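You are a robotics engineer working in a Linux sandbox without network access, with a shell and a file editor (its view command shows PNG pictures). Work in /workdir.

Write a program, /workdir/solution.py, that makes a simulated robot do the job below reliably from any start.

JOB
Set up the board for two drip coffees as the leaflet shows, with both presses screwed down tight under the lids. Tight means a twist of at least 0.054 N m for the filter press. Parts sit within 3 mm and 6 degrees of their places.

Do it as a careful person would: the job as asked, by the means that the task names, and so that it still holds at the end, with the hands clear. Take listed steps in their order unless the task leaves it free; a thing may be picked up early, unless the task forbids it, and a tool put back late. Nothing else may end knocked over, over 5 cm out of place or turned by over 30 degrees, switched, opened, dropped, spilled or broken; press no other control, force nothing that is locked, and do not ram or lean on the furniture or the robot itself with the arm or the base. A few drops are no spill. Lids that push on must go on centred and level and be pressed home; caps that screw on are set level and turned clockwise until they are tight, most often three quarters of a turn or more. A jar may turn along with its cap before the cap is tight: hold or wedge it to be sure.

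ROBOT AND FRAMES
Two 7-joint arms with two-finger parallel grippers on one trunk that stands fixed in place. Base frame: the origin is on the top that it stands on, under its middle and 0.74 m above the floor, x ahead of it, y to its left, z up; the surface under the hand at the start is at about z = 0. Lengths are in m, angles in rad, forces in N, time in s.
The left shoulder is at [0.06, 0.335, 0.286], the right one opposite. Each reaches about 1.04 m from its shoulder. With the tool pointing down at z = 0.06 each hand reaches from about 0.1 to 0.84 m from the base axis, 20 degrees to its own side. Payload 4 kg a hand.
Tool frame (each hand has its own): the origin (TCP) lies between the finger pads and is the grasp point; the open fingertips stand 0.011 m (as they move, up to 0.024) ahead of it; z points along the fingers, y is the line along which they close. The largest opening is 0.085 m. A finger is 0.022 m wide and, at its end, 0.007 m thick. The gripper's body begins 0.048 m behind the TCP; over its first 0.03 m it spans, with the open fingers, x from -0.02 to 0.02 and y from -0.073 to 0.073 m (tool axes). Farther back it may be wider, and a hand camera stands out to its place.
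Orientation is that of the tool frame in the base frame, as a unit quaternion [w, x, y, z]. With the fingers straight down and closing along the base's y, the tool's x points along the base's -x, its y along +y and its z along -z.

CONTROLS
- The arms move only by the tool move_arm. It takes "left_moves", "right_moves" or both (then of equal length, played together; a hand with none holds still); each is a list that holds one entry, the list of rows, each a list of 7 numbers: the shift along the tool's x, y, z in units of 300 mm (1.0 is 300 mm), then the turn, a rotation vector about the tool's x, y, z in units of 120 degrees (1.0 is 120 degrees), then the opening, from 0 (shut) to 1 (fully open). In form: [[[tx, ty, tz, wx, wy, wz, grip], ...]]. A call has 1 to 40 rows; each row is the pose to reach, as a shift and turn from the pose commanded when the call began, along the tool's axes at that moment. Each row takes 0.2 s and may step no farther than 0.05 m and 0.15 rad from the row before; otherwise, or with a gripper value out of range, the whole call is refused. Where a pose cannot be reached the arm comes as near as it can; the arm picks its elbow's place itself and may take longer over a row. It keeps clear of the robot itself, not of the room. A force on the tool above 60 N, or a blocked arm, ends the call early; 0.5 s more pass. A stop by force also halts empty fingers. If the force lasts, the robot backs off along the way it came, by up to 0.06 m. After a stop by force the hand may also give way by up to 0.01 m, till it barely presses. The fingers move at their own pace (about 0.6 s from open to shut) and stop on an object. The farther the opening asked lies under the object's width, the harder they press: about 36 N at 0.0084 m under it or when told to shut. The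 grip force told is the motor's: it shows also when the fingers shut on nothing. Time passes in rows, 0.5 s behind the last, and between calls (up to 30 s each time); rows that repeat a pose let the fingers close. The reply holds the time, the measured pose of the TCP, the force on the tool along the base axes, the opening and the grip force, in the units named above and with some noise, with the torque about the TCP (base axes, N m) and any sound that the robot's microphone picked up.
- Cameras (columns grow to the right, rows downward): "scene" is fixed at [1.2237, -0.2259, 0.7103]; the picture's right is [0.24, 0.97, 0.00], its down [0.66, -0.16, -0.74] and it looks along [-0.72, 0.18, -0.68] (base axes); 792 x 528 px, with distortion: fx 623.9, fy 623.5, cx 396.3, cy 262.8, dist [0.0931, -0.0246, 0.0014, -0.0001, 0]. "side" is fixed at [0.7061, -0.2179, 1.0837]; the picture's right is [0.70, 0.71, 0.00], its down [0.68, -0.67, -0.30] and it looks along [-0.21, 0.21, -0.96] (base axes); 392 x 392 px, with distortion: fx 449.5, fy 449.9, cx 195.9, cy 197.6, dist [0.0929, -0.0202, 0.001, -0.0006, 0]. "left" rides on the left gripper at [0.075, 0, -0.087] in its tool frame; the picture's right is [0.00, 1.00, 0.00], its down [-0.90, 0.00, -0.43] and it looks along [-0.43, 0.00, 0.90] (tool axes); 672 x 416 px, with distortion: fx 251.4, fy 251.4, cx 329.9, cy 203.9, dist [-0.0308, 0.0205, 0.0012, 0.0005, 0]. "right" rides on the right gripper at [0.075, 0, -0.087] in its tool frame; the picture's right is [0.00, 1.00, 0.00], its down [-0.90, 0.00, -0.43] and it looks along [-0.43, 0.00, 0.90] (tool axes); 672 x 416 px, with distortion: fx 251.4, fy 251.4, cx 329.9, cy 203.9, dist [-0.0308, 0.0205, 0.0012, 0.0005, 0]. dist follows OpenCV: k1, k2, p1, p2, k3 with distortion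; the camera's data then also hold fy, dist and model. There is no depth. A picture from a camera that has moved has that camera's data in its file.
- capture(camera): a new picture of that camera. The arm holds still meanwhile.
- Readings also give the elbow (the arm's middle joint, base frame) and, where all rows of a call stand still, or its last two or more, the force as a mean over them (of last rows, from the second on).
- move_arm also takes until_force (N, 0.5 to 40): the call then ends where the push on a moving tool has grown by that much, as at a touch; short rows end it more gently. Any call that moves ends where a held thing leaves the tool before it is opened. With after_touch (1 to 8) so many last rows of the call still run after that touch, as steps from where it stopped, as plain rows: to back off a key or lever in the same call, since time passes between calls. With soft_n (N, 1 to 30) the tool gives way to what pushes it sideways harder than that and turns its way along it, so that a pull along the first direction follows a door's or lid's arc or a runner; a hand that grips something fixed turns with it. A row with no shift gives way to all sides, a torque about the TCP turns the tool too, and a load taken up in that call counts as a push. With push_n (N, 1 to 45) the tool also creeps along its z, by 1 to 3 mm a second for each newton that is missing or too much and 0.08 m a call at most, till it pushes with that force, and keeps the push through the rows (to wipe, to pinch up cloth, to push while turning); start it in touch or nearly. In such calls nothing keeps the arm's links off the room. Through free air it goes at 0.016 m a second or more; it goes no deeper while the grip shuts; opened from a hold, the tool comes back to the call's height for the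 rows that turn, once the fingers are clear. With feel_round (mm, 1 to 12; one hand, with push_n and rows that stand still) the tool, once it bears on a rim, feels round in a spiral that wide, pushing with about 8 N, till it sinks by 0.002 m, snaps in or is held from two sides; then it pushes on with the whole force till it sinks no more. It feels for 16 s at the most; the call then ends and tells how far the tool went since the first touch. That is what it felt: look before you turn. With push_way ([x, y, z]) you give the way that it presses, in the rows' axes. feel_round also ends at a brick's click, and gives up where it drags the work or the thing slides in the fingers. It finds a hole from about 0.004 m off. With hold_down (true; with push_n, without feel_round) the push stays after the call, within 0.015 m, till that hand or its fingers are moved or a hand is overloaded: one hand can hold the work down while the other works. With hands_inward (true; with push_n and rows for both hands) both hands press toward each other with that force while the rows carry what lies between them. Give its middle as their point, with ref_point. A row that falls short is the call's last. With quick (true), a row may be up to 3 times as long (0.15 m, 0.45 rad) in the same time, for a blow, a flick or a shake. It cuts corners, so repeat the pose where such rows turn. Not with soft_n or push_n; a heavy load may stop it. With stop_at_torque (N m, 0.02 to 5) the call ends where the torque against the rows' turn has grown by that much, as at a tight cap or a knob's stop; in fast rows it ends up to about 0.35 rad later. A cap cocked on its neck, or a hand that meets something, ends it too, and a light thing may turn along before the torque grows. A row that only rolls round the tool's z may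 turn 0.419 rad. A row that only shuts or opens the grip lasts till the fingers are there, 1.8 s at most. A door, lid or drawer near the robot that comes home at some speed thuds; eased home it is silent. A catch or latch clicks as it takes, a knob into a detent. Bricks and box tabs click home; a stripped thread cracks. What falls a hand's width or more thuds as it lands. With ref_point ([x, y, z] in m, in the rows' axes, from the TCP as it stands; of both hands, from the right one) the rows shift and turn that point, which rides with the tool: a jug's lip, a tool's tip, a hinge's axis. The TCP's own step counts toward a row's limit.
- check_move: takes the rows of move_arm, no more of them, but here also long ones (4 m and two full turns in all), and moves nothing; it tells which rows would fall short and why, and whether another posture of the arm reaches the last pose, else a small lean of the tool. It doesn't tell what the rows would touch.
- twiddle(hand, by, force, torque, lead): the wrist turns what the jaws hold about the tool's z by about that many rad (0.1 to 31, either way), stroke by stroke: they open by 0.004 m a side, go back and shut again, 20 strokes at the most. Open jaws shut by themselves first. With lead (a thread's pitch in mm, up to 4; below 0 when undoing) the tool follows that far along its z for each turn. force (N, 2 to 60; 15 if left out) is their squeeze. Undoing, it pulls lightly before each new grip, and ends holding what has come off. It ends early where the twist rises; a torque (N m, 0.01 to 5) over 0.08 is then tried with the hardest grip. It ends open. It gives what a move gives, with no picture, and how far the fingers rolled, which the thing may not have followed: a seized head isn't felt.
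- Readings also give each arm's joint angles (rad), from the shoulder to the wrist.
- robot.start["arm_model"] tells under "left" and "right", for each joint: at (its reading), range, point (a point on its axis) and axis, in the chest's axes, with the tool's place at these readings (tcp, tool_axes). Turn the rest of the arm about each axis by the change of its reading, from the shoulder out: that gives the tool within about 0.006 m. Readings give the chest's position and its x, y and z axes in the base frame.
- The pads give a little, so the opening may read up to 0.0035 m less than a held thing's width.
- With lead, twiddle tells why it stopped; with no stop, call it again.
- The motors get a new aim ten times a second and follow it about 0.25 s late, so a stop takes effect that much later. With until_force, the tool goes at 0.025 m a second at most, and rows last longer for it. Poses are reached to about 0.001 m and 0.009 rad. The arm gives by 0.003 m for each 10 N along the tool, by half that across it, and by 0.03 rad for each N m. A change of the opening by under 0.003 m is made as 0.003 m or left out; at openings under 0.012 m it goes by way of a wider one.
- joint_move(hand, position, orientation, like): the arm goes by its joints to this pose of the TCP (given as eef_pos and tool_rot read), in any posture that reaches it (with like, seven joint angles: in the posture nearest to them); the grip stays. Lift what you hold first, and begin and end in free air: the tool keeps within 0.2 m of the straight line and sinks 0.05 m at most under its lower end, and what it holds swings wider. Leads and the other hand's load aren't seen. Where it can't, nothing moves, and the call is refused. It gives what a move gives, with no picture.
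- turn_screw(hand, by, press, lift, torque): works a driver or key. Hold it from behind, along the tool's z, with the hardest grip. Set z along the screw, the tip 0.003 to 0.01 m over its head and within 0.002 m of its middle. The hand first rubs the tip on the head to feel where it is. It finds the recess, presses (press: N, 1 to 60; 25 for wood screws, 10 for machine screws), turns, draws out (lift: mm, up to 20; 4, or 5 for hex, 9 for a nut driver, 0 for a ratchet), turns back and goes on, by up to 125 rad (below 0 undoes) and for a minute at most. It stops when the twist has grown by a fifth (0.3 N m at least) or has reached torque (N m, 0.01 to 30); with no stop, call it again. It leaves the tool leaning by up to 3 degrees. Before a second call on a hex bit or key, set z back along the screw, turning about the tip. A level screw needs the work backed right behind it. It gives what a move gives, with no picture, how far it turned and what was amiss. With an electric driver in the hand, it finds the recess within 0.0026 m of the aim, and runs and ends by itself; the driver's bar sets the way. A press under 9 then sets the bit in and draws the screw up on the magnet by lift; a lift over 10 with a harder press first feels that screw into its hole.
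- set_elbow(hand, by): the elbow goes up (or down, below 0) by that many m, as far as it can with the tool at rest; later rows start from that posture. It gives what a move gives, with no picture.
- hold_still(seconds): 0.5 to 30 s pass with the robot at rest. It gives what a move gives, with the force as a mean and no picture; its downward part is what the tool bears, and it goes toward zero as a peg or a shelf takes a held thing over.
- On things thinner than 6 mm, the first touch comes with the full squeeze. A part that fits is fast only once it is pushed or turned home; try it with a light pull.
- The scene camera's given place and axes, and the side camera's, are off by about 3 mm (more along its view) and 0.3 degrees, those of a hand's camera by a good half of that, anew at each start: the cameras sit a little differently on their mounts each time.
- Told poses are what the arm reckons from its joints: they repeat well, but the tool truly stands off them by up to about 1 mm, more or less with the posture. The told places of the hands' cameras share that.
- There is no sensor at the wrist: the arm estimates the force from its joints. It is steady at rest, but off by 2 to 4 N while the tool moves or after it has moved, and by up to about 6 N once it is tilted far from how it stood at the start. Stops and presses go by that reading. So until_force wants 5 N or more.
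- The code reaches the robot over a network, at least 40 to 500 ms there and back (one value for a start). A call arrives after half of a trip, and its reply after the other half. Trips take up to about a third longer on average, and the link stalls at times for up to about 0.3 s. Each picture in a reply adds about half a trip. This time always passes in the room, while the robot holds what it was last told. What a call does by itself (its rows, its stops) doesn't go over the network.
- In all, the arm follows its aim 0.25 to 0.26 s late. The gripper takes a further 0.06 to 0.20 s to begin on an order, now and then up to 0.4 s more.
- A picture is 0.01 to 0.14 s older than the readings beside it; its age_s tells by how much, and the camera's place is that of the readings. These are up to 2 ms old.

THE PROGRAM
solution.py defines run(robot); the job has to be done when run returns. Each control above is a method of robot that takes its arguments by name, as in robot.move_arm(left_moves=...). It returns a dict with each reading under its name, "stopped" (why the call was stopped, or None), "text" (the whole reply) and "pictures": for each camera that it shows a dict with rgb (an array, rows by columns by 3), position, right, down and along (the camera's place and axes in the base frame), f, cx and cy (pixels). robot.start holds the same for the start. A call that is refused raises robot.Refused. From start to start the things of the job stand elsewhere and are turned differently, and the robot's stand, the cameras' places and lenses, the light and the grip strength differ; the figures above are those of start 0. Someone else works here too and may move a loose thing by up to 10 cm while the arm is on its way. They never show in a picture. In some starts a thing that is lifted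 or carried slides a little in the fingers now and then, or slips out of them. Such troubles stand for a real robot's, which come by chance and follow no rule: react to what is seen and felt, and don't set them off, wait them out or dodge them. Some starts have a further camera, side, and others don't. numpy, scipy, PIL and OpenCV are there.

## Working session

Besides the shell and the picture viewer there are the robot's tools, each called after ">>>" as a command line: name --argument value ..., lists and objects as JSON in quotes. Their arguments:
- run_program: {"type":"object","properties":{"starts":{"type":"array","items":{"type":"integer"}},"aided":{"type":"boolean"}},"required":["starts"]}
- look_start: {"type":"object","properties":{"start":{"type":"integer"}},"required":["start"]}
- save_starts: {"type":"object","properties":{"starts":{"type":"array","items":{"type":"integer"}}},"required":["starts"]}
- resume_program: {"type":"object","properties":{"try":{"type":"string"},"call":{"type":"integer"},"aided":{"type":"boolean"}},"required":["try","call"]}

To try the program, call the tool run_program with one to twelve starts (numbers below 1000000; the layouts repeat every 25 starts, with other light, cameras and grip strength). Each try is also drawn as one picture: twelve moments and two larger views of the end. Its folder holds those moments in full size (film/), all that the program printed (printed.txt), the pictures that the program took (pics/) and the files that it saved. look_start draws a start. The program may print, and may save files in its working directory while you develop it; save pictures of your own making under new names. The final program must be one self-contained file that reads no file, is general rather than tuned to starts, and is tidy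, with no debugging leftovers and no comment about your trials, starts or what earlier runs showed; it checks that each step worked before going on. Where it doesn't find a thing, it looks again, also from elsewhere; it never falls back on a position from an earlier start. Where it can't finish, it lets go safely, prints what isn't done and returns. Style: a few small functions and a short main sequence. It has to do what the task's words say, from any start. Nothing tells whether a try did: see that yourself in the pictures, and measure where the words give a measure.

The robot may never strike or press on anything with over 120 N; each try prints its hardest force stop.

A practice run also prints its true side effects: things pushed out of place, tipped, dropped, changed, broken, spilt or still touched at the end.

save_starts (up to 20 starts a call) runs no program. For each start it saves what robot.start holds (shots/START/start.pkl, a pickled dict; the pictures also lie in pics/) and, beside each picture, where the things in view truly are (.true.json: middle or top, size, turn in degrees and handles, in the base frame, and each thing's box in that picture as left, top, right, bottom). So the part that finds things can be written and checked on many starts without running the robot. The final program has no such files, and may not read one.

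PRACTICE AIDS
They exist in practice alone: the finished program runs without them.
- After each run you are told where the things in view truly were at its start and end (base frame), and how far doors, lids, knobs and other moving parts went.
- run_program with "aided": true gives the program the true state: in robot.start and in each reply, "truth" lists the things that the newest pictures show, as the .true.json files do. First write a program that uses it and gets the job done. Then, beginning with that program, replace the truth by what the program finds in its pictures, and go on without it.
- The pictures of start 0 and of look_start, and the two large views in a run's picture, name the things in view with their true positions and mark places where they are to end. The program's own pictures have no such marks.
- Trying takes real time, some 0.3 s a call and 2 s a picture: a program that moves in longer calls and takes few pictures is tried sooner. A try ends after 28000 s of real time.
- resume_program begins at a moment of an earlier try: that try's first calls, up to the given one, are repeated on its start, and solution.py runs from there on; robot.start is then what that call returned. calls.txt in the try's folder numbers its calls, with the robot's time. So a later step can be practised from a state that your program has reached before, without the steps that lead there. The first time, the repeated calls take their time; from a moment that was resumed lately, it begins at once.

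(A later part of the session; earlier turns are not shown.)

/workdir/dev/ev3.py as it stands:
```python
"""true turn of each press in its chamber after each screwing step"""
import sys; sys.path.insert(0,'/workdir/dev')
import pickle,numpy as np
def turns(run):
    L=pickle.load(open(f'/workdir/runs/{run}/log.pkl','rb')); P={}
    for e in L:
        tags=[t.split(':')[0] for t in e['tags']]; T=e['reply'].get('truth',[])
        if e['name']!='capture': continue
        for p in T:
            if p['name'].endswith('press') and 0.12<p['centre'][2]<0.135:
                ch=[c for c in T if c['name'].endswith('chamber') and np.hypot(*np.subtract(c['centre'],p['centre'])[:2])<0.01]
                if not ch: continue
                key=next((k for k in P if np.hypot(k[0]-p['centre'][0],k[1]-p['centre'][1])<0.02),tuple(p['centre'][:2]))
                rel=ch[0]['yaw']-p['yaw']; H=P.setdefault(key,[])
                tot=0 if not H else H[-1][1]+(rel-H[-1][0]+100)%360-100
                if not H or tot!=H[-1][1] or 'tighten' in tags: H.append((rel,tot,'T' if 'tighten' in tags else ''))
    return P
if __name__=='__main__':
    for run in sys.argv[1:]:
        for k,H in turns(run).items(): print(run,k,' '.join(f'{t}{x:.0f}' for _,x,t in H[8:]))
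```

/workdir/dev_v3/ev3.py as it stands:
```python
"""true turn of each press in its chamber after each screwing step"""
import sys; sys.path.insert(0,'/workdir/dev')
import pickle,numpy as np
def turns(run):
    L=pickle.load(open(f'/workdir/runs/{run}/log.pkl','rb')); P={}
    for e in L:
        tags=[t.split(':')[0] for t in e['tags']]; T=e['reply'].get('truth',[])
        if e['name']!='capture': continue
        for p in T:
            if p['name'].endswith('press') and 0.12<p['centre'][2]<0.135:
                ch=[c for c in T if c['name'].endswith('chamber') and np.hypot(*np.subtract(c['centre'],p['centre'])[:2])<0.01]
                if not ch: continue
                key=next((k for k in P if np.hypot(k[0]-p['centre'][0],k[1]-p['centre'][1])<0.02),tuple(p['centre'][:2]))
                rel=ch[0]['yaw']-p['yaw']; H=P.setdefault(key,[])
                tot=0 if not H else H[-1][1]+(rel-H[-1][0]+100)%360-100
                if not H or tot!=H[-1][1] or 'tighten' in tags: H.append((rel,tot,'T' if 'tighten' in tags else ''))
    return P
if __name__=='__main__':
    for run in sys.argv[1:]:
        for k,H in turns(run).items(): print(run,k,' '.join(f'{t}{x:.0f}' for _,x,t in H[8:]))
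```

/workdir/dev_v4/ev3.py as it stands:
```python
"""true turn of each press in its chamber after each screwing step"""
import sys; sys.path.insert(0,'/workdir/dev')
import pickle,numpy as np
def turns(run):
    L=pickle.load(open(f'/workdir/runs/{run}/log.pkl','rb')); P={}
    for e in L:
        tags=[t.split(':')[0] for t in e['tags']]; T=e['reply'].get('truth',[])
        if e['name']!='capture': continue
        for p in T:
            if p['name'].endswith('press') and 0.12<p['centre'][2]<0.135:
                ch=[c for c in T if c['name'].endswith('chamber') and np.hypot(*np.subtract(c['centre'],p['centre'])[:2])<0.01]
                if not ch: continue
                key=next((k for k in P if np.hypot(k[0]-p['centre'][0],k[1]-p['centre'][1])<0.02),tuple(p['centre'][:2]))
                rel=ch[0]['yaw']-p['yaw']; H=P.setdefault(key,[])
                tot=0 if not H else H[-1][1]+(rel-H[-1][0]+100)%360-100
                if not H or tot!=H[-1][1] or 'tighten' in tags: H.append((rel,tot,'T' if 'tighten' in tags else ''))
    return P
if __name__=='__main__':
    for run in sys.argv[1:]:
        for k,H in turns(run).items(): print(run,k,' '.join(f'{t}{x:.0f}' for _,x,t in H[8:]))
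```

>>> run_program --starts '[66,68,69,70,71,72,73,74,75,77,80,89]' --aided true

```text
start 66: the program ran to its end; ended at 1267 s after 900 calls; force stops 0; side effects: none; picture: runs/031_start66/film.png
truly, at the start (base frame, m): coffee serving board middle [0.5, -0.103, 0.01], turned -2.0 degrees; coffee glass middle [0.372, -0.216, 0.036], turned 32.0 degrees; drip plate middle [0.189, -0.217, 0.009], turned 123.0 degrees; filter chamber middle [0.299, 0.062, 0.028], turned -142.0 degrees; filter lid middle [0.18, 0.117, 0.017], turned -155.0 degrees; coffee glass middle [0.698, -0.039, 0.036], turned -166.0 degrees; drip plate middle [0.626, 0.066, 0.009], turned 16.0 degrees; filter chamber middle [0.938, -0.061, 0.028], turned 134.0 degrees; filter lid middle [0.667, -0.221, 0.017], turned -140.0 degrees; condensed milk tin middle [0.089, -0.103, 0.023], turned -36.0 degrees; filter press middle [0.42, 0.083, 0.023], turned -35.0 degrees; filter press middle [0.815, -0.045, 0.023], turned -63.0 degrees; drip coffee leaflet middle [0.475, 0.282, 0.133], turned -1.0 degrees
truly, at the end (base frame, m): coffee serving board middle [0.5, -0.103, 0.01], turned -2.0 degrees; coffee glass middle [0.414, -0.1, 0.048], turned 40.0 degrees; drip plate middle [0.413, -0.1, 0.087], turned 89.0 degrees; filter chamber middle [0.584, -0.106, 0.114], turned 178.0 degrees; filter lid middle [0.583, -0.106, 0.152], turned 154.0 degrees; coffee glass middle [0.584, -0.106, 0.048], turned -171.0 degrees; drip plate middle [0.584, -0.106, 0.087], turned -1.0 degrees; filter chamber middle [0.414, -0.1, 0.114], turned 178.0 degrees; filter lid middle [0.414, -0.1, 0.152], turned -117.0 degrees; condensed milk tin middle [0.499, -0.103, 0.035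], turned -39.0 degrees; filter press middle [0.584, -0.106, 0.127], turned -60.0 degrees; filter press middle [0.414, -0.1, 0.127], turned -51.0 degrees
sim 1266.3 real 1544 cpu 31 900

start 68: the program ran to its end; ended at 1315 s after 982 calls; force stops 0; side effects: none; picture: runs/031_start68/film.png
truly, at the start (base frame, m): coffee serving board middle [0.235, 0.05, 0.01], turned -90.0 degrees; coffee glass middle [0.229, 0.475, 0.036], turned 174.0 degrees; drip plate middle [0.2, 0.265, 0.009], turned -148.0 degrees; filter chamber middle [0.407, 0.11, 0.028], turned 171.0 degrees; filter lid middle [0.484, 0.288, 0.017], turned -8.0 degrees; coffee glass middle [0.227, -0.338, 0.036], turned -56.0 degrees; drip plate middle [0.263, -0.214, 0.009], turned 60.0 degrees; filter chamber middle [0.404, -0.274, 0.028], turned -13.0 degrees; filter lid middle [0.415, -0.375, 0.017], turned -132.0 degrees; condensed milk tin middle [0.115, -0.001, 0.023], turned 9.0 degrees; filter press middle [0.341, 0.468, 0.023], turned 125.0 degrees; filter press middle [0.375, 0.021, 0.023], turned 58.0 degrees; drip coffee leaflet middle [0.57, 0.006, 0.133], turned -91.0 degrees
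truly, at the end (base frame, m): coffee serving board middle [0.235, 0.05, 0.01], turned -90.0 degrees; coffee glass middle [0.236, 0.134, 0.048], turned 38.0 degrees; drip plate middle [0.236, -0.036, 0.087], turned 175.0 degrees; filter chamber middle [0.235, 0.134, 0.114], turned -90.0 degrees; filter lid middle [0.235, 0.134, 0.152], turned -21.0 degrees; coffee glass middle [0.236, -0.036, 0.048], turned -16.0 degrees; drip plate middle [0.236, 0.135, 0.087], turned 107.0 degrees; filter chamber middle [0.235, -0.036, 0.114], turned 91.0 degrees; filter lid middle [0.235, -0.037, 0.152], turned -66.0 degrees; condensed milk tin middle [0.235, 0.049, 0.035], turned 49.0 degrees
sim 1314.7 real 1551 cpu 35 978

start 69: the program ran to its end; ended at 1287 s after 896 calls; force stops 0; side effects: none; picture: runs/031_start69/film.png
truly, at the start (base frame, m): coffee serving board middle [0.503, 0.085, 0.01], turned 175.0 degrees; coffee glass middle [0.506, -0.061, 0.036], turned 139.0 degrees; drip plate middle [0.682, -0.118, 0.009], turned -18.0 degrees; filter chamber middle [0.991, 0.099, 0.028], turned 79.0 degrees; filter lid middle [0.83, -0.186, 0.017], turned 46.0 degrees; coffee glass middle [0.076, -0.165, 0.036], turned 126.0 degrees; drip plate middle [0.257, 0.162, 0.009], turned 129.0 degrees; filter chamber middle [0.246, -0.142, 0.028], turned -51.0 degrees; filter lid middle [0.373, -0.078, 0.017], turned -80.0 degrees; condensed milk tin middle [0.719, 0.052, 0.023], turned -127.0 degrees; filter press middle [0.662, 0.201, 0.023], turned 84.0 degrees; filter press middle [0.192, -0.027, 0.023], turned -74.0 degrees; drip coffee leaflet middle [0.504, -0.319, 0.133], turned 179.0 degrees
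truly, at the end (base frame, m): coffee serving board middle [0.503, 0.085, 0.01], turned 175.0 degrees; coffee glass middle [0.589, 0.079, 0.048], turned 150.0 degrees; drip plate middle [0.419, 0.092, 0.087], turned -19.0 degrees; filter chamber middle [0.419, 0.092, 0.114], turned -4.0 degrees; filter lid middle [0.42, 0.092, 0.152], turned 103.0 degrees; coffee glass middle [0.419, 0.092, 0.048], turned 142.0 degrees; drip plate middle [0.589, 0.079, 0.087], turned 136.0 degrees; filter chamber middle [0.589, 0.078, 0.114], turned -4.0 degrees; filter lid middle [0.589, 0.078, 0.152], turned -53.0 degrees; condensed milk tin middle [0.505, 0.085, 0.035], turned -132.0 degrees; filter press middle [0.419, 0.092, 0.127], turned 63.0 degrees; filter press middle [0.589, 0.078, 0.127], turned -30.0 degrees
sim 1286.4 real 1570 cpu 31 896

start 70: the program ran to its end; ended at 1426 s after 1016 calls; force stops 0; side effects: none; picture: runs/031_start70/film.png
truly, at the start (base frame, m): coffee serving board middle [0.545, 0.158, 0.01], turned 31.0 degrees; coffee glass middle [0.57, -0.013, 0.036], turned -118.0 degrees; drip plate middle [0.931, 0.079, 0.009], turned 106.0 degrees; filter chamber middle [0.865, -0.138, 0.028], turned -69.0 degrees; filter lid middle [0.77, 0.224, 0.017], turned 115.0 degrees; coffee glass middle [0.315, -0.024, 0.036], turned -86.0 degrees; drip plate middle [0.15, 0.17, 0.009], turned -27.0 degrees; filter chamber middle [0.321, 0.067, 0.028], turned -155.0 degrees; filter lid middle [0.214, -0.03, 0.017], turned -38.0 degrees; condensed milk tin middle [0.508, -0.118, 0.023], turned -96.0 degrees; filter press middle [0.665, -0.047, 0.023], turned 53.0 degrees; filter press middle [0.13, 0.001, 0.023], turned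 116.0 degrees; drip coffee leaflet middle [0.431, -0.281, 0.133], turned 179.0 degrees
truly, at the end (base frame, m): coffee serving board middle [0.545, 0.158, 0.01], turned 31.0 degrees; coffee glass middle [0.473, 0.115, 0.048], turned -117.0 degrees; drip plate middle [0.473, 0.114, 0.087], turned 90.0 degrees; filter chamber middle [0.473, 0.113, 0.114], turned 32.0 degrees; filter lid middle [0.473, 0.114, 0.152], turned 96.0 degrees; coffee glass middle [0.618, 0.202, 0.048], turned -49.0 degrees; drip plate middle [0.618, 0.203, 0.087], turned -57.0 degrees; filter chamber middle [0.617, 0.202, 0.114], turned -148.0 degrees; filter lid middle [0.618, 0.202, 0.152], turned 15.0 degrees; condensed milk tin middle [0.545, 0.158, 0.035], turned -64.0 degrees; filter press middle [0.473, 0.113, 0.127], turned 99.0 degrees; filter press middle [0.617, 0.202, 0.127], turned 127.0 degrees
306 453.4 ['go:626', 'pick:932', 'fetch:1041'] ['stopped in row 5 (left hand): the held thing left the tool']
Trouble: the left arm was stopped on its way
sim 1425.7 real 1713 cpu 44 1016

start 71: the program ran to its end; ended at 1447 s after 987 calls; force stops 0; side effects: none; picture: runs/031_start71/film.png
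truly, at the start (base frame, m): coffee serving board middle [0.189, 0.171, 0.01], turned 95.0 degrees; coffee glass middle [0.513, 0.292, 0.036], turned 142.0 degrees; drip plate middle [0.178, 0.393, 0.009], turned 72.0 degrees; filter chamber middle [0.355, 0.299, 0.028], turned -22.0 degrees; filter lid middle [0.312, 0.568, 0.017], turned -3.0 degrees; coffee glass middle [0.131, -0.088, 0.036], turned -19.0 degrees; drip plate middle [0.259, -0.375, 0.009], turned 152.0 degrees; filter chamber middle [0.392, 0.025, 0.028], turned 14.0 degrees; filter lid middle [0.19, -0.181, 0.017], turned -31.0 degrees; condensed milk tin middle [0.252, -0.02, 0.023], turned 10.0 degrees; filter press middle [0.355, 0.201, 0.023], turned 133.0 degrees; filter press middle [0.415, -0.176, 0.023], turned -72.0 degrees; drip coffee leaflet middle [0.587, -0.003, 0.133], turned -87.0 degrees
truly, at the end (base frame, m): coffee serving board middle [0.189, 0.171, 0.01], turned 95.0 degrees; coffee glass middle [0.183, 0.255, 0.048], turned 148.0 degrees; drip plate middle [0.182, 0.255, 0.087], turned -66.0 degrees; filter chamber middle [0.182, 0.256, 0.114], turned -85.0 degrees; filter lid middle [0.197, 0.086, 0.152], turned -68.0 degrees; coffee glass middle [0.198, 0.087, 0.048], turned -24.0 degrees; drip plate middle [0.198, 0.087, 0.087], turned -131.0 degrees; filter chamber middle [0.197, 0.086, 0.114], turned 96.0 degrees; filter lid middle [0.182, 0.255, 0.152], turned -13.0 degrees; condensed milk tin middle [0.19, 0.171, 0.035], turned 30.0 degrees; filter press middle [0.182, 0.256, 0.127], turned -72.0 degrees
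sim 1446.2 real 1692 cpu 34 987

start 72: the program ran to its end; ended at 1218 s after 938 calls; force stops 0; side effects: none; picture: runs/031_start72/film.png
truly, at the start (base frame, m): coffee serving board middle [0.488, -0.175, 0.01], turned -140.0 degrees; coffee glass middle [0.404, 0.063, 0.036], turned 119.0 degrees; drip plate middle [0.17, -0.139, 0.009], turned -152.0 degrees; filter chamber middle [0.294, 0.104, 0.028], turned -93.0 degrees; filter lid middle [0.3, -0.003, 0.017], turned -117.0 degrees; coffee glass middle [0.708, -0.026, 0.036], turned 114.0 degrees; drip plate middle [0.728, -0.208, 0.009], turned 101.0 degrees; filter chamber middle [0.628, 0.107, 0.028], turned 148.0 degrees; filter lid middle [0.945, -0.202, 0.017], turned 165.0 degrees; condensed milk tin middle [0.531, 0.033, 0.023], turned 55.0 degrees; filter press middle [0.523, 0.112, 0.023], turned -148.0 degrees; filter press middle [0.859, 0.0, 0.023], turned 103.0 degrees; drip coffee leaflet middle [0.604, 0.296, 0.133], turned -8.0 degrees
truly, at the end (base frame, m): coffee serving board middle [0.488, -0.175, 0.01], turned -140.0 degrees; coffee glass middle [0.424, -0.23, 0.048], turned 82.0 degrees; drip plate middle [0.554, -0.12, 0.087], turned -141.0 degrees; filter chamber middle [0.424, -0.231, 0.114], turned -139.0 degrees; filter lid middle [0.423, -0.231, 0.152], turned -156.0 degrees; coffee glass middle [0.553, -0.12, 0.048], turned 12.0 degrees; drip plate middle [0.423, -0.23, 0.087], turned 103.0 degrees; filter chamber middle [0.554, -0.12, 0.114], turned 41.0 degrees; filter lid middle [0.553, -0.12, 0.152], turned -180.0 degrees; condensed milk tin middle [0.488, -0.175, 0.035], turned 16.0 degrees; filter press middle [0.424,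 -0.231, 0.127], turned -176.0 degrees; filter press middle [0.554, -0.12, 0.127], turned 104.0 degrees
sim 1217.9 real 1497 cpu 34 938

start 73: the program ran to its end; ended at 1358 s after 989 calls; force stops 0; side effects: none; picture: runs/031_start73/film.png
truly, at the start (base frame, m): coffee serving board middle [0.493, -0.053, 0.01], turned 3.0 degrees; coffee glass middle [0.337, -0.22, 0.036], turned 99.0 degrees; drip plate middle [0.259, -0.025, 0.009], turned 67.0 degrees; filter chamber middle [0.546, 0.115, 0.028], turned 117.0 degrees; filter lid middle [0.268, 0.232, 0.017], turned 108.0 degrees; coffee glass middle [0.708, 0.036, 0.036], turned -177.0 degrees; drip plate middle [0.742, -0.256, 0.009], turned -15.0 degrees; filter chamber middle [0.821, 0.013, 0.028], turned 20.0 degrees; filter lid middle [0.929, 0.117, 0.017], turned 108.0 degrees; condensed milk tin middle [0.398, 0.151, 0.023], turned -176.0 degrees; filter press middle [0.139, -0.072, 0.023], turned 91.0 degrees; filter press middle [0.923, -0.167, 0.023], turned -113.0 degrees; drip coffee leaflet middle [0.548, 0.322, 0.133], turned 4.0 degrees
truly, at the end (base frame, m): coffee serving board middle [0.493, -0.053, 0.01], turned 3.0 degrees; coffee glass middle [0.578, -0.048, 0.048], turned 102.0 degrees; drip plate middle [0.409, -0.057, 0.087], turned 39.0 degrees; filter chamber middle [0.578, -0.048, 0.114], turned 3.0 degrees; filter lid middle [0.579, -0.048, 0.152], turned 67.0 degrees; coffee glass middle [0.409, -0.057, 0.048], turned -173.0 degrees; drip plate middle [0.578, -0.049, 0.087], turned 7.0 degrees; filter chamber middle [0.408, -0.058, 0.114], turned 3.0 degrees; filter lid middle [0.409, -0.057, 0.152], turned 84.0 degrees; condensed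 milk tin middle [0.494, -0.053, 0.035], turned 170.0 degrees
82 137.0 ['go:626', 'pick:932', 'fetch:1041'] ['stopped in row 5 (right hand): the held thing left the tool']
Trouble: the right arm was stopped on its way
sim 1357.7 real 1639 cpu 43 989

start 74: the program ran to its end; ended at 3513 s after 2371 calls; force stops 0; side effects: none; picture: runs/031_start74/film.png
truly, at the start (base frame, m): coffee serving board middle [0.491, -0.186, 0.01], turned 162.0 degrees; coffee glass middle [0.471, 0.035, 0.036], turned 171.0 degrees; drip plate middle [0.262, -0.111, 0.009], turned 169.0 degrees; filter chamber middle [0.325, 0.058, 0.028], turned 65.0 degrees; filter lid middle [0.082, 0.101, 0.017], turned -83.0 degrees; coffee glass middle [0.885, 0.124, 0.036], turned 59.0 degrees; drip plate middle [0.745, -0.028, 0.009], turned 20.0 degrees; filter chamber middle [0.566, 0.005, 0.028], turned -70.0 degrees; filter lid middle [0.705, -0.129, 0.017], turned -171.0 degrees; condensed milk tin middle [0.355, -0.037, 0.023], turned 160.0 degrees; filter press middle [0.118, -0.033, 0.023], turned 142.0 degrees; filter press middle [0.565, 0.132, 0.023], turned 26.0 degrees; drip coffee leaflet middle [0.451, 0.306, 0.133], turned -1.0 degrees
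truly, at the end (base frame, m): coffee serving board middle [0.491, -0.186, 0.01], turned 162.0 degrees; coffee glass middle [0.572, -0.211, 0.048], turned 152.0 degrees; drip plate middle [0.571, -0.211, 0.087], turned 131.0 degrees; filter chamber middle [0.409, -0.16, 0.114], turned -15.0 degrees; filter lid middle [0.082, 0.101, 0.017], turned -83.0 degrees; coffee glass middle [0.409, -0.16, 0.048], turned 17.0 degrees; drip plate middle [0.409, -0.16, 0.087], turned 17.0 degrees; filter chamber middle [0.572, -0.211, 0.114], turned 162.0 degrees; filter lid middle [0.705, -0.129, 0.017], turned -171.0 degrees; condensed milk tin middle [0.491, -0.186, 0.035], turned 166.0 degrees; filter press middle [0.399, -0.232, 0.014], turned 50.0 degrees; filter press middle [0.572, -0.211, 0.127], turned -4.0 degrees; drip coffee leaflet middle [0.451, 0.306, 0.133], turned -1.0 degrees
Trouble: a tin is not where it was
645 867.4 ['follow:703', 'travel:733', 'look_down:791'] ['heard: thud', 'stopped (right hand): the held thing left the tool']
Trouble: the right arm was stopped on its way
Trouble: there is no press within reach
Trouble: there is no press within reach
Trouble: there is no press within reach
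Trouble: there is no press within reach
Trouble: there is no press within reach
Trouble: there is no press within reach
Trouble: there is no press within reach
Stopped, as there was too much trouble. Not done: press, lid, lid
sim 3512.5 real 3373 cpu 365 2371

start 75: the program ran to its end; ended at 1516 s after 970 calls; force stops 0; side effects: none; picture: runs/031_start75/film.png
truly, at the start (base frame, m): coffee serving board middle [0.473, -0.076, 0.01], turned 7.0 degrees; coffee glass middle [0.315, 0.114, 0.036], turned -118.0 degrees; drip plate middle [0.209, -0.133, 0.009], turned 119.0 degrees; filter chamber middle [0.436, 0.058, 0.028], turned 36.0 degrees; filter lid middle [0.075, 0.132, 0.017], turned -52.0 degrees; coffee glass middle [0.779, 0.133, 0.036], turned 116.0 degrees; drip plate middle [0.703, 0.038, 0.009], turned 3.0 degrees; filter chamber middle [0.582, -0.196, 0.028], turned 168.0 degrees; filter lid middle [0.764, -0.133, 0.017], turned -178.0 degrees; condensed milk tin middle [0.618, 0.098, 0.023], turned -72.0 degrees; filter press middle [0.172, 0.119, 0.023], turned 132.0 degrees; filter press middle [0.841, -0.037, 0.023], turned 134.0 degrees; drip coffee leaflet middle [0.463, 0.305, 0.133], turned 6.0 degrees
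truly, at the end (base frame, m): coffee serving board middle [0.473, -0.076, 0.01], turned 7.0 degrees; coffee glass middle [0.39, -0.087, 0.048], turned -145.0 degrees; drip plate middle [0.558, -0.066, 0.087], turned 75.0 degrees; filter chamber middle [0.39, -0.087, 0.114], turned 8.0 degrees; filter lid middle [0.389, -0.086, 0.152], turned -103.0 degrees; coffee glass middle [0.559, -0.066, 0.048], turned 42.0 degrees; drip plate middle [0.39, -0.087, 0.087], turned -71.0 degrees; filter chamber middle [0.558, -0.067, 0.114], turned -174.0 degrees; filter lid middle [0.557, -0.067, 0.152], turned -162.0 degrees; condensed milk tin middle [0.473, -0.076, 0.035], turned -65.0 degrees; filter press middle [0.39, -0.087, 0.127], turned 94.0 degrees; filter press middle [0.558, -0.067, 0.127], turned 146.0 degrees
256 429.7 ['go:626', 'pick:932', 'fetch:1041'] ['stopped in row 5 (left hand): the held thing left the tool']
Trouble: the left arm was stopped on its way
sim 1515.3 real 1789 cpu 41 970

start 77: the program ran to its end; ended at 1295 s after 867 calls; force stops 0; side effects: none; picture: runs/031_start77/film.png
truly, at the start (base frame, m): coffee serving board middle [0.5, 0.065, 0.01], turned -180.0 degrees; coffee glass middle [0.449, -0.122, 0.036], turned 73.0 degrees; drip plate middle [0.833, 0.219, 0.009], turned -110.0 degrees; filter chamber middle [0.915, -0.084, 0.028], turned -162.0 degrees; filter lid middle [0.745, -0.09, 0.017], turned 160.0 degrees; coffee glass middle [0.319, 0.168, 0.036], turned -98.0 degrees; drip plate middle [0.262, 0.044, 0.009], turned -91.0 degrees; filter chamber middle [0.315, -0.084, 0.028], turned -146.0 degrees; filter lid middle [0.151, -0.107, 0.017], turned -109.0 degrees; condensed milk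 tin middle [0.687, 0.185, 0.023], turned -138.0 degrees; filter press middle [0.72, 0.097, 0.023], turned -163.0 degrees; filter press middle [0.286, -0.238, 0.023], turned 45.0 degrees; drip coffee leaflet middle [0.572, -0.298, 0.133], turned -174.0 degrees
truly, at the end (base frame, m): coffee serving board middle [0.5, 0.065, 0.01], turned 180.0 degrees; coffee glass middle [0.586, 0.066, 0.048], turned 93.0 degrees; drip plate middle [0.414, 0.065, 0.087], turned 133.0 degrees; filter chamber middle [0.415, 0.065, 0.114], turned 0.0 degrees; filter lid middle [0.415, 0.065, 0.152], turned -147.0 degrees; coffee glass middle [0.415, 0.065, 0.048], turned -106.0 degrees; drip plate middle [0.585, 0.066, 0.087], turned -61.0 degrees; filter chamber middle [0.585, 0.066, 0.114], turned -179.0 degrees; filter lid middle [0.585, 0.066, 0.152], turned -57.0 degrees; condensed milk tin middle [0.5, 0.066, 0.035], turned -156.0 degrees; filter press middle [0.585, 0.066, 0.127], turned -170.0 degrees; filter press middle [0.415, 0.065, 0.127], turned 77.0 degrees
sim 1295.0 real 1593 cpu 30 867

start 80: the program ran to its end; ended at 1350 s after 956 calls; force stops 0; side effects: none; picture: runs/031_start80/film.png
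truly, at the start (base frame, m): coffee serving board middle [0.503, -0.044, 0.01], turned -1.0 degrees; coffee glass middle [0.3, -0.197, 0.036], turned -158.0 degrees; drip plate middle [0.106, 0.137, 0.009], turned -143.0 degrees; filter chamber middle [0.291, -0.01, 0.028], turned -162.0 degrees; filter lid middle [0.442, 0.11, 0.017], turned -10.0 degrees; coffee glass middle [0.738, 0.104, 0.036], turned -157.0 degrees; drip plate middle [0.753, -0.209, 0.009], turned 87.0 degrees; filter chamber middle [0.983, -0.137, 0.028], turned -148.0 degrees; filter lid middle [0.887, 0.092, 0.017], turned -66.0 degrees; condensed milk tin middle [0.393, -0.21, 0.023], turned 10.0 degrees; filter press middle [0.141, -0.2, 0.023], turned -59.0 degrees; filter press middle [0.611, 0.093, 0.023], turned -30.0 degrees; drip coffee leaflet middle [0.441, 0.318, 0.133], turned 2.0 degrees
truly, at the end (base frame, m): coffee serving board middle [0.503, -0.044, 0.01], turned -1.0 degrees; coffee glass middle [0.589, -0.046, 0.048], turned -164.0 degrees; drip plate middle [0.419, -0.044, 0.087], turned 161.0 degrees; filter chamber middle [0.589, -0.046, 0.114], turned 179.0 degrees; filter lid middle [0.588, -0.046, 0.152], turned -46.0 degrees; coffee glass middle [0.418, -0.043, 0.048], turned -174.0 degrees; drip plate middle [0.588, -0.046, 0.087], turned 106.0 degrees; filter chamber middle [0.418, -0.043, 0.114], turned -180.0 degrees; filter lid middle [0.418, -0.043, 0.152], turned -133.0 degrees; condensed milk tin middle [0.503, -0.045, 0.035], turned 23.0 degrees; filter press middle [0.589, -0.046, 0.127], turned -40.0 degrees
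sim 1349.4 real 1676 cpu 33 956

start 89: the program ran to its end; ended at 1493 s after 1089 calls; force stops 0; side effects: none; picture: runs/031_start89/film.png
truly, at the start (base frame, m): coffee serving board middle [0.549, -0.154, 0.01], turned 82.0 degrees; coffee glass middle [0.419, -0.039, 0.036], turned 111.0 degrees; drip plate middle [0.313, -0.083, 0.009], turned -4.0 degrees; filter chamber middle [0.479, 0.123, 0.028], turned 35.0 degrees; filter lid middle [0.062, -0.102, 0.017], turned -66.0 degrees; coffee glass middle [0.679, -0.185, 0.036], turned -37.0 degrees; drip plate middle [0.71, -0.089, 0.009], turned 2.0 degrees; filter chamber middle [0.772, 0.048, 0.028], turned 178.0 degrees; filter lid middle [0.882, -0.025, 0.017], turned -88.0 degrees; condensed milk tin middle [0.244, 0.069, 0.023], turned 72.0 degrees; filter press middle [0.24, 0.155, 0.023], turned -27.0 degrees; filter press middle [0.815, 0.204, 0.023], turned -77.0 degrees; drip coffee leaflet middle [0.517, 0.298, 0.133], turned -6.0 degrees
truly, at the end (base frame, m): coffee serving board middle [0.549, -0.154, 0.01], turned 82.0 degrees; coffee glass middle [0.562, -0.069, 0.048], turned 102.0 degrees; drip plate middle [0.536, -0.237, 0.087], turned -52.0 degrees; filter chamber middle [0.562, -0.07, 0.114], turned 81.0 degrees; filter lid middle [0.562, -0.07, 0.152], turned -82.0 degrees; coffee glass middle [0.537, -0.237, 0.048], turned -20.0 degrees; drip plate middle [0.562, -0.07, 0.087], turned 12.0 degrees; filter chamber middle [0.537, -0.238, 0.114], turned 82.0 degrees; filter lid middle [0.537, -0.237, 0.152], turned -97.0 degrees; condensed milk tin middle [0.549, -0.153, 0.035], turned 27.0 degrees; filter press middle [0.562, -0.07,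 0.127], turned -73.0 degrees; filter press middle [0.537, -0.238, 0.127], turned -172.0 degrees
245 322.4 ['go:626', 'pick:932', 'fetch:1041'] ['stopped in row 5 (right hand): the held thing left the tool']
Trouble: the right arm was stopped on its way
316 426.8 ['go:626', 'pick:932', 'fetch:1041'] ['stopped in row 5 (right hand): the held thing left the tool']
Trouble: the right arm was stopped on its way
stood chamber True right [ 0.38 -0.05  0.12  1.23  0.67]
sim 1492.9 real 1778 cpu 78 1089
```

```bash
cd /workdir; python3 dev/ev3.py $(cd runs; ls -d 031_*) 2>&1 | tail -14; grep -E "fallen|stood|missed|Trouble|survey" runs/031_start74/full.txt | cut -c1-170 | head -30
```

```text
031_start71 (0.183, 0.255) 814 915 1016 1117 1219 1321 1416 1419 1418 T1441 1440
031_start72 (0.424, -0.231) 1083 1218 1354 1415 1419 T1440 T1440
031_start72 (0.553, -0.121) 1082 1217 1353 1417 1419 T1440
031_start73 (0.578, -0.049) 1082 1217 1351 1417 1424 1423 T1440 T1440
031_start73 (0.408, -0.058) 1084 1220 1356 1415 1419 T1440
031_start74 (0.572, -0.211) 1082 1217 1352 1412 1420 1421 T1440
031_start75 (0.39, -0.087) 1079 1215 1347 1414 1419 1420 T1440 T1440
031_start75 (0.558, -0.066) 1074 1209 1346 1414 1419 1418 T1440
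031_start77 (0.585, 0.066) 1082 1218 1353 1416 1420 T1440 1441 T1441
031_start77 (0.416, 0.065) 1078 1212 1347 1411 1417 1418 T1439
031_start80 (0.588, -0.046) 1072 1206 1340 1412 1417 1423 T1439 1440 T1440
031_start80 (0.418, -0.042) 1078 1213 1349 1415 1420 1421 T1440 1439
031_start89 (0.56, -0.069) 1084 1219 1355 1416 1419 T1440 T1440
031_start89 (0.536, -0.238) 1082 1218 1354 1416 1419 1418 T1440
survey 8 li1.0 pl1.0 pr1.0 ch0.9 gl0.8 ti0.6 li0.6 gl0.6 pr0.5 pl0.4 ch0.4
missed tin [ 0.355 -0.039  0.   ] False
Trouble: a tin is not where it was
survey 8 pr1.1 li1.0 ch0.8 gl0.8 pl0.7 gl0.6 li0.6 pr0.5 ti0.5 pl0.4 ch0.4
Trouble: the right arm was stopped on its way
survey 8 li1.0 li0.7
survey 16 li1.8 li1.3
survey 24 li2.7 li2.0
fallen press [ 0.967 -0.245  0.   ] [ 0.94  -0.276  3.716] 0.11 [0.02 0.02 0.01 0.69 0.01]
fallen press [-0.103 -0.166  0.   ] [-0.092 -0.13   0.923] 0.06 [0.   0.   0.01 0.02 0.38]
fallen press [ 0.987 -0.133  0.   ] [ 0.978 -0.126  5.949] 0.05 [0.02 0.01 0.   0.26 0.03]
fallen press [0.962 0.108 0.   ] [0.922 0.12  2.798] 0.07 [0.   0.01 0.01 0.02 0.43]
fallen press [0.497 0.073 0.   ] [0.461 0.1   2.059] 0.02 [0.01 0.01 0.01 0.06 0.01]
fallen press [0.353 0.085 0.   ] [0.388 0.065 5.229] 0.03 [0.03 0.   0.01 0.01 0.18]
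fallen press [ 0.837 -0.057  0.   ] [ 0.871 -0.086  5.934] 0.06 [0.02 0.1  0.02 0.24 0.02]
fallen press [ 0.811 -0.112  0.   ] [ 0.843 -0.091  1.089] 0.12 [0.01 0.02 0.03 0.72 0.02]
Trouble: there is no press within reach
survey 8 li1.0 li0.6
survey 16 li1.8 li1.1
survey 24 li2.7 li1.7
fallen press [ 0.968 -0.242  0.   ] [ 0.941 -0.274  3.661] 0.1 [0.02 0.01 0.01 0.65 0.  ]
fallen press [-0.102 -0.164  0.   ] [-0.135 -0.186  4.029] 0.07 [0.01 0.02 0.01 0.39 0.02]
fallen press [0.375 0.074 0.   ] [0.377 0.059 5.299] 0.03 [0.02 0.01 0.02 0.16 0.02]
fallen press [ 0.941 -0.009  0.   ] [ 0.922 -0.032  4.227] 0.09 [0.01 0.01 0.01 0.6  0.02]
fallen press [ 0.994 -0.138  0.   ] [ 0.981 -0.129  3.017] 0.03 [0.01 0.01 0.01 0.1  0.06]
fallen press [0.511 0.08  0.   ] [0.492 0.041 4.996] 0.02 [0.01 0.02 0.01 0.02 0.03]
fallen press [0.122 0.231 0.   ] [0.087 0.282 1.695] 0.06 [ 0.4   0.01 -0.    0.   -0.  ]
fallen press [0.952 0.119 0.   ] [0.924 0.128 2.602] 0.07 [0.   0.   0.   0.01 0.48]
Trouble: there is no press within reach
survey 8 li1.0 li0.6
```

View /workdir/runs/031_start74/film.png

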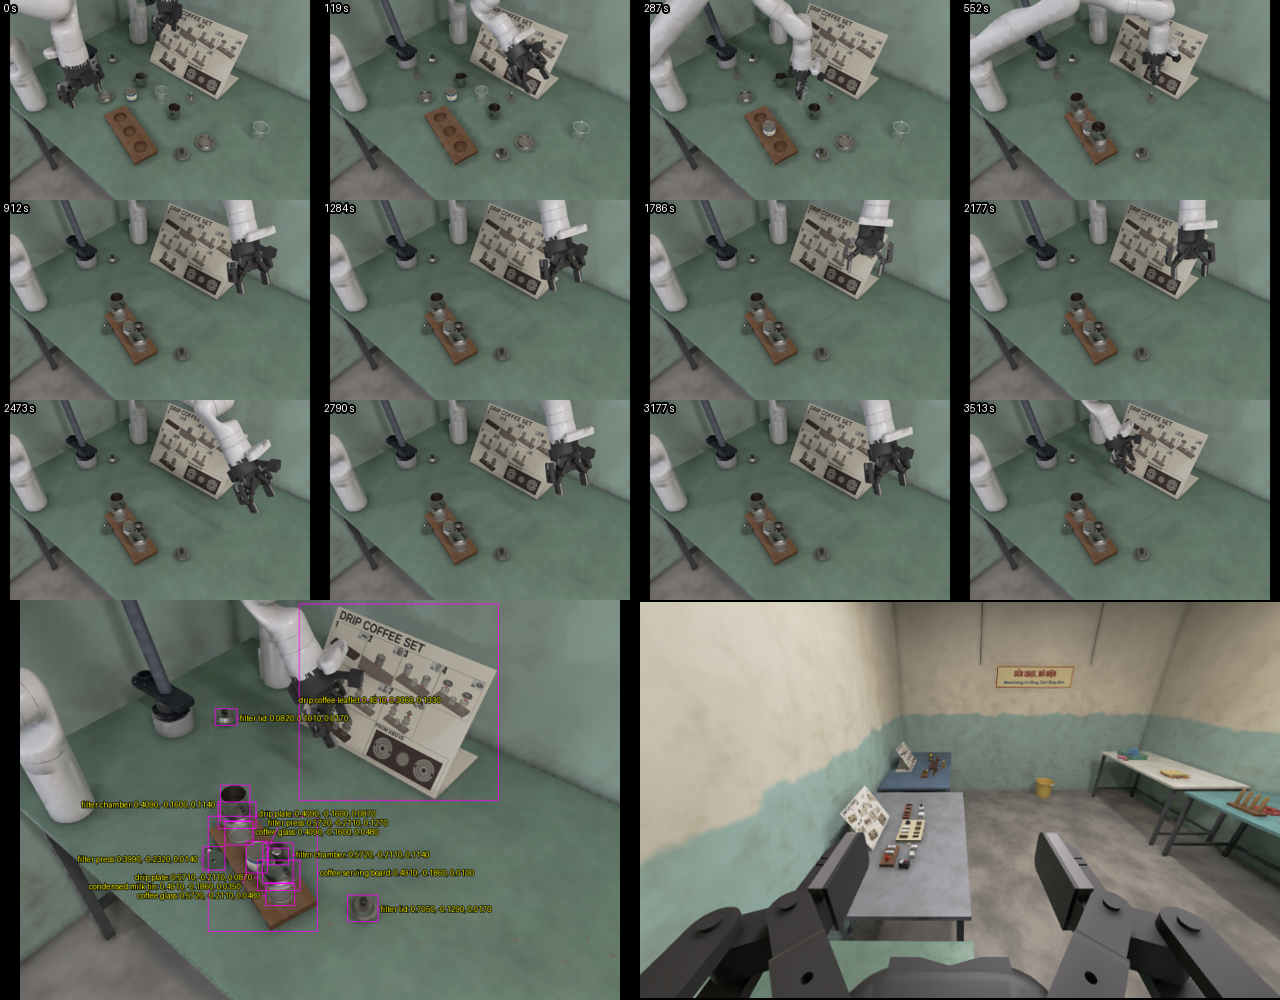

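```bash
cd /workdir; cat dev/slips.py; python3 dev/slips.py '0[23]*' 2>&1 | cut -c1-220
```

```text
import pickle,glob,sys,numpy as np
for f in sorted(glob.glob('/workdir/runs/%s/log.pkl'%(sys.argv[1] if len(sys.argv)>1 else '0[23]*'))):
    L=pickle.load(open(f,'rb')); tg=None
    for i,e in enumerate(L):
        r=e['reply']; tags=[t.split(':')[0] for t in e['tags']]
        if tags[:2]==['grip','pick']: tg=r.get('time_s'); pg=i
        if 'held thing left' in r.get('text',''):
            h=e['side'][0] if e['side'] else e['kw']['hand']; p=np.array(r[h+'_eef_pos'])
            T0=[t for t in L[pg]['reply'].get('truth',[])]; g=np.array(L[pg]['reply'][h+'_eef_pos'])
            if not T0: continue
            held=min((t for t in T0 if 'board' not in t['name']),key=lambda t:np.hypot(*(np.array(t['centre'][:2])-g[:2])))
            others=[np.array(t['centre']) for t in T0 if t['name']==held['name'] and t is not held]
            allo=[np.array(t['centre']) for x in L[max(0,pg-200):pg] for t in x['reply'].get('truth',[]) if t['name']==held['name'] and np.linalg.norm(np.array(t['centre'])-held['centre'])>0.02]
            end=None
            for x in L[i+3:i+50]:
                for t in x['reply'].get('truth',[]):
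                    if t['name']==held['name'] and all(np.linalg.norm(np.array(t['centre'])-o)>0.004 for o in allo[-30:]) and end is None: end=t
            print(f.split('/')[-2],e['n'],held['name'].split()[-1],[t for t in tags if t not in('move','go')][:3],'dt %.1f'%(r['time_s']-tg),'from',g.round(2),'at',p.round(2),'->',end and (end['centre'],end['tilt'],round(float(np.hypot(*(np.array(end['centre'][:2])-p[:2]))),2)))
022_start12 78 tin ['swing', 'follow', 'travel'] dt 4.2 from [0.61 0.23 0.05] at [0.56 0.17 0.18] -> ([0.582, 0.211, 0.023], 0, 0.04)
022_start12 221 plate ['lower', 'set_aside', 'fetch'] dt 8.6 from [0.23 0.16 0.03] at [ 0.18 -0.09  0.06] -> ([0.179, -0.089, 0.009], 0, 0.0)
022_start15 84 tin ['swing', 'follow', 'travel'] dt 6.5 from [0.64 0.24 0.05] at [0.44 0.05 0.18] -> ([0.449, 0.01, 0.023], 0, 0.05)
022_start15 318 chamber ['pick', 'fetch', 'install'] dt 2.2 from [ 0.18 -0.11  0.06] at [ 0.18 -0.11  0.14] -> ([0.175, -0.111, 0.028], 0, 0.0)
022_start15 370 chamber ['swing', 'follow', 'travel'] dt 7.2 from [ 0.17 -0.11  0.06] at [0.22 0.02 0.21] -> ([0.262, -0.03, 0.028], 0, 0.07)
022_start15 451 chamber ['follow', 'travel', 'set_aside'] dt 10.0 from [0.67 0.54 0.06] at [0.44 0.05 0.15] -> ([0.404, 0.092, 0.028], 0, 0.05)
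022_start2 222 plate ['swing', 'follow', 'travel'] dt 4.0 from [0.83 0.22 0.03] at [0.82 0.2  0.18] -> ([0.806, 0.218, 0.009], 0, 0.03)
022_start21 529 press ['follow', 'travel', 'rest'] dt 272.6 from [0.36 0.2  0.06] at [0.19 0.24 0.18] -> ([0.18, 0.256, 0.128], 0, 0.01)
022_start7 212 plate ['pick', 'fetch', 'install'] dt 2.3 from [ 0.19 -0.1   0.03] at [ 0.19 -0.1   0.1 ] -> ([0.19, -0.101, 0.009], 0, 0.0)
022_start8 293 chamber ['pick', 'fetch', 'install'] dt 1.9 from [ 0.18 -0.    0.06] at [ 0.18 -0.    0.15] -> ([0.116, -0.01, 0.028], 0, 0.06)
022_start8 397 chamber ['swing', 'follow', 'travel'] dt 7.0 from [ 0.28 -0.06  0.06] at [ 0.38 -0.01  0.3 ] -> ([0.369, -0.01, 0.028], 0, 0.01)
022_start9 429 press ['follow', 'travel', 'rest'] dt 151.8 from [-0.01  0.18  0.06] at [0.21 0.1  0.18] -> ([0.196, 0.106, 0.128], 0, 0.01)
025_start1 1134 lid ['pick', 'fetch', 'install'] dt 1.6 from [0.28 0.04 0.05] at [0.28 0.04 0.12] -> ([0.251, 0.011, 0.015], 129, 0.04)
026_start12 281 plate ['pick', 'fetch', 'install'] dt 1.6 from [0.49 0.22 0.03] at [0.49 0.22 0.11] -> ([0.489, 0.222, 0.009], 0, 0.0)
026_start18 171 glass ['pick', 'fetch', 'install'] dt 1.9 from [0.23 0.48 0.07] at [0.23 0.48 0.15] -> ([0.249, 0.397, 0.026], 86, 0.08)
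026_start21 258 plate ['pick', 'fetch', 'install'] dt 2.0 from [ 0.26 -0.38  0.03] at [ 0.26 -0.38  0.12] -> ([0.258, -0.382, 0.009], 0, 0.01)
026_start21 484 chamber ['swing', 'follow', 'travel'] dt 4.5 from [0.36 0.3  0.06] at [0.33 0.28 0.25] -> ([0.579, 0.294, 0.028], 0, 0.25)
026_start7 84 tin ['pick', 'fetch', 'install'] dt 1.7 from [ 0.75 -0.06  0.05] at [ 0.75 -0.06  0.12] -> ([0.753, -0.068, 0.023], 0, 0.01)
026_start8 92 tin ['put_down', 'seat', 'install'] dt 7.3 from [ 0.46 -0.05  0.05] at [0.5  0.14 0.1 ] -> ([0.496, 0.143, 0.035], 0, 0.0)
027_start34 117 lid ['swing', 'follow', 'travel'] dt 5.3 from [ 0.65 -0.1   0.05] at [ 0.63 -0.11  0.12] -> ([0.637, -0.003, 0.015], 129, 0.11)
027_start42 133 lid ['swing', 'follow', 'travel'] dt 13.6 from [ 0.39 -0.27  0.05] at [ 0.29 -0.52  0.18] -> ([0.279, -0.205, -0.725], 129, 0.31)
028_start25 143 lid ['pick', 'topple', '_run'] dt 1.5 from [0.09 0.13 0.05] at [0.09 0.13 0.14] -> ([0.08, 0.146, 0.017], 0, 0.02)
029_start44 89 tin ['put_down', 'set_aside', 'fetch'] dt 12.9 from [0.72 0.05 0.05] at [0.27 0.04 0.07] -> ([0.285, 0.042, 0.023], 0, 0.01)
029_start44 300 chamber ['follow', 'travel', 'set_aside'] dt 2.7 from [0.98 0.1  0.07] at [0.98 0.1  0.17] -> ([0.929, 0.083, 0.028], 0, 0.06)
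029_start44 354 chamber ['swing', 'follow', 'travel'] dt 11.4 from [0.92 0.08 0.07] at [ 0.14 -0.16  0.25] -> ([0.148, -0.023, 0.025], 90, 0.14)
029_start47 384 press ['swing', 'follow', 'travel'] dt 3.9 from [0.52 0.11 0.06] at [0.54 0.01 0.22] -> ([0.649, 0.027, 0.015], 108, 0.11)
029_start47 524 press ['put_down', 'set_aside', 'fetch'] dt 14.1 from [ 0.85 -0.    0.06] at [0.18 0.09 0.08] -> ([0.184, 0.096, 0.023], 0, 0.01)
029_start47 1051 lid ['swing', 'follow', 'travel'] dt 5.7 from [ 0.3  -0.    0.05] at [ 0.5  -0.14  0.28] -> ([0.099, -0.269, 0.015], 129, 0.42)
029_start49 113 glass ['pick', 'fetch', 'install'] dt 1.8 from [0.47 0.04 0.07] at [0.47 0.04 0.16] -> ([0.446, 0.112, 0.026], 86, 0.08)
029_start49 304 glass ['pick', 'fetch', 'install'] dt 1.8 from [0.44 0.12 0.04] at [0.44 0.12 0.13] -> ([0.432, 0.147, 0.026], 86, 0.03)
029_start53 584 press ['pick', 'fetch', 'install'] dt 1.8 from [ 0.67 -0.17  0.06] at [ 0.67 -0.17  0.15] -> ([0.701, -0.125, 0.015], 108, 0.05)
029_start63 89 tin ['put_down', 'seat', 'install'] dt 11.1 from [ 0.41 -0.13  0.05] at [0.55 0.05 0.1 ] -> ([0.549, 0.052, 0.035], 0, 0.0)
029_start63 243 plate ['pick', 'fetch', 'install'] dt 2.3 from [0.82 0.14 0.03] at [0.82 0.14 0.12] -> ([0.828, 0.142, 0.009], 0, 0.01)
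029_start63 298 plate ['follow', 'travel', 'set_aside'] dt 11.8 from [0.83 0.14 0.03] at [0.41 0.22 0.12] -> ([0.405, 0.209, 0.009], 0, 0.02)
031_start70 306 chamber ['pick', 'fetch', 'install'] dt 1.5 from [0.32 0.07 0.06] at [0.32 0.07 0.14] -> ([0.323, 0.067, 0.028], 0, 0.0)
031_start73 82 tin ['pick', 'fetch', 'install'] dt 1.5 from [0.4  0.15 0.05] at [0.4  0.15 0.12] -> ([0.398, 0.167, 0.023], 0, 0.02)
031_start74 645 press ['swing', 'follow', 'travel'] dt 5.7 from [ 0.12 -0.03  0.06] at [ 0.35 -0.18  0.27] -> ([0.399, -0.232, 0.014], 107, 0.07)
031_start75 256 plate ['pick', 'fetch', 'install'] dt 2.0 from [ 0.21 -0.13  0.03] at [ 0.21 -0.13  0.12] -> ([0.201, -0.135, 0.009], 0, 0.01)
031_start89 245 chamber ['pick', 'fetch', 'install'] dt 1.9 from [0.77 0.05 0.06] at [0.77 0.05 0.15] -> ([0.775, 0.12, 0.028], 0, 0.07)
031_start89 316 chamber ['pick', 'fetch', 'install'] dt 1.6 from [0.31 0.03 0.06] at [0.31 0.03 0.14] -> ([0.336, 0.088, 0.026], 90, 0.07)
```

```bash
cd /workdir/dev; cat t_g1.py | head -20; cat t_g6.py | head -40; ls ../runs/031_start74 | head; head -3 ../runs/031_start74/calls.txt; sed -n 640,650p ../runs/031_start74/calls.txt | cut -c1-150
```

```text
import sys; sys.path.insert(0,'/workdir/dev'); sys.path.insert(0,'/workdir')
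from data import *; import solution as S, re
def mounts(run):
    m=re.search(r'marks \d+ \S+ \[(.*)\]',open(f'/workdir/runs/{run}/full.txt').read()); return np.array(m.group(1).split(),float)/1000
def groups(kind):
    for s in (25,27,30,32,34,35,36,38,40,43):
        run=f'028_start{s}'; C=[c for c in captures(run) if 'examine' in c['tags']]
        G={}
        for c in C:
            p=load(c['png']); v=S.View(p)
            for t in c['truth']:
                if kind in t['name'] and 30<t['tilt']<170:
                    px=v.pixels(np.array(t['centre']))
                    if abs(px[0]-330)<60 and abs(px[1]-204)<60 and np.linalg.norm(v.position-t['centre'])<0.3: G.setdefault(tuple(np.round(t['centre'],2)),[]).append((c,p,t))
        for g in G.values(): yield s,g[:3]
if __name__=='__main__':
    ims=[]
    for s,g in groups(sys.argv[1]):
        print(s,len(g),g[0][2])
        for k in range(3):
# fallen fits on standing parts / standing sightings on lying parts, in close views
from t_g1 import *
import builtins
src=open('t_g5.py').read().split('def fit')[0]; exec(src)
S.print=lambda *a:None
res={k:[] for k in S.FALLS}; ghosts=[]; found=[]
for s in (25,27,30,32,34,35,36,38,40,43):
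    C=[c for c in captures(f'028_start{s}') if 'examine' in c['tags']]; G=[]
    for c in C:
        v=S.View(load(c['png'])); spot=v.position-v.axes[:,2]*v.position[2]/v.axes[2,2]
        if G and np.linalg.norm(G[-1][1]-spot)<0.012 and len(G[-1][0])<3: G[-1][0].append(v)
        else: G.append([[v],spot,c['truth']])
    for views,spot,truth in G[:5]:
        if len(views)<3: continue
        seen=[x for v in views for x in S.sightings(v)]
        for x in seen:
            if not any(x.name in t['name'] and t['tilt']<30 and np.hypot(*(np.array(t['centre'][:2])-x.foot[:2]))<0.01 for t in truth):
                near=[t['name'].split()[-1]+('*' if t['tilt']>30 else '') for t in truth if np.hypot(*(np.array(t['centre'][:2])-x.foot[:2]))<0.05]
                ghosts.append((s,x.name,round(float(x.weight),2),near))
        for t in truth:
            n=t['name'].split()[-1]; d=np.hypot(*(np.array(t['centre'][:2])-spot[:2]))
            if t['tilt']<30 and n in S.KINDS and d<0.14:
                found.append((n,round(d,2),round(float(sum(x.weight for x in seen if x.name==n and np.hypot(*(np.array(t['centre'][:2])-x.foot[:2]))<0.01)),2)))
                if n in S.FALLS: res[n].append((round(float(S.find_fallen(views,n,np.array(t['centre'])*[1,1,0])[0]),2),round(float(d),2)))
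for k,v in res.items(): print(k,sorted(v,reverse=True))
print(sorted(found,key=lambda f:f[2])[:12],len(found))
print(sorted(ghosts,key=lambda g:-g[2])[:30],len(ghosts))
calls.txt
film
film.png
full.txt
log.pkl
pics
printed.txt
solution.py
1 11.6 s joint_move
2 13.9 s joint_move
3 16.3 s joint_move
640 860.5 s move_arm
641 860.6 s capture
642 861.7 s move_arm
643 863.4 s move_arm
644 864.2 s move_arm
645 867.4 s joint_move
646 868.4 s move_arm
647 869.2 s move_arm
648 873.4 s joint_move
649 873.5 s check_move
650 875.0 s move_arm
```

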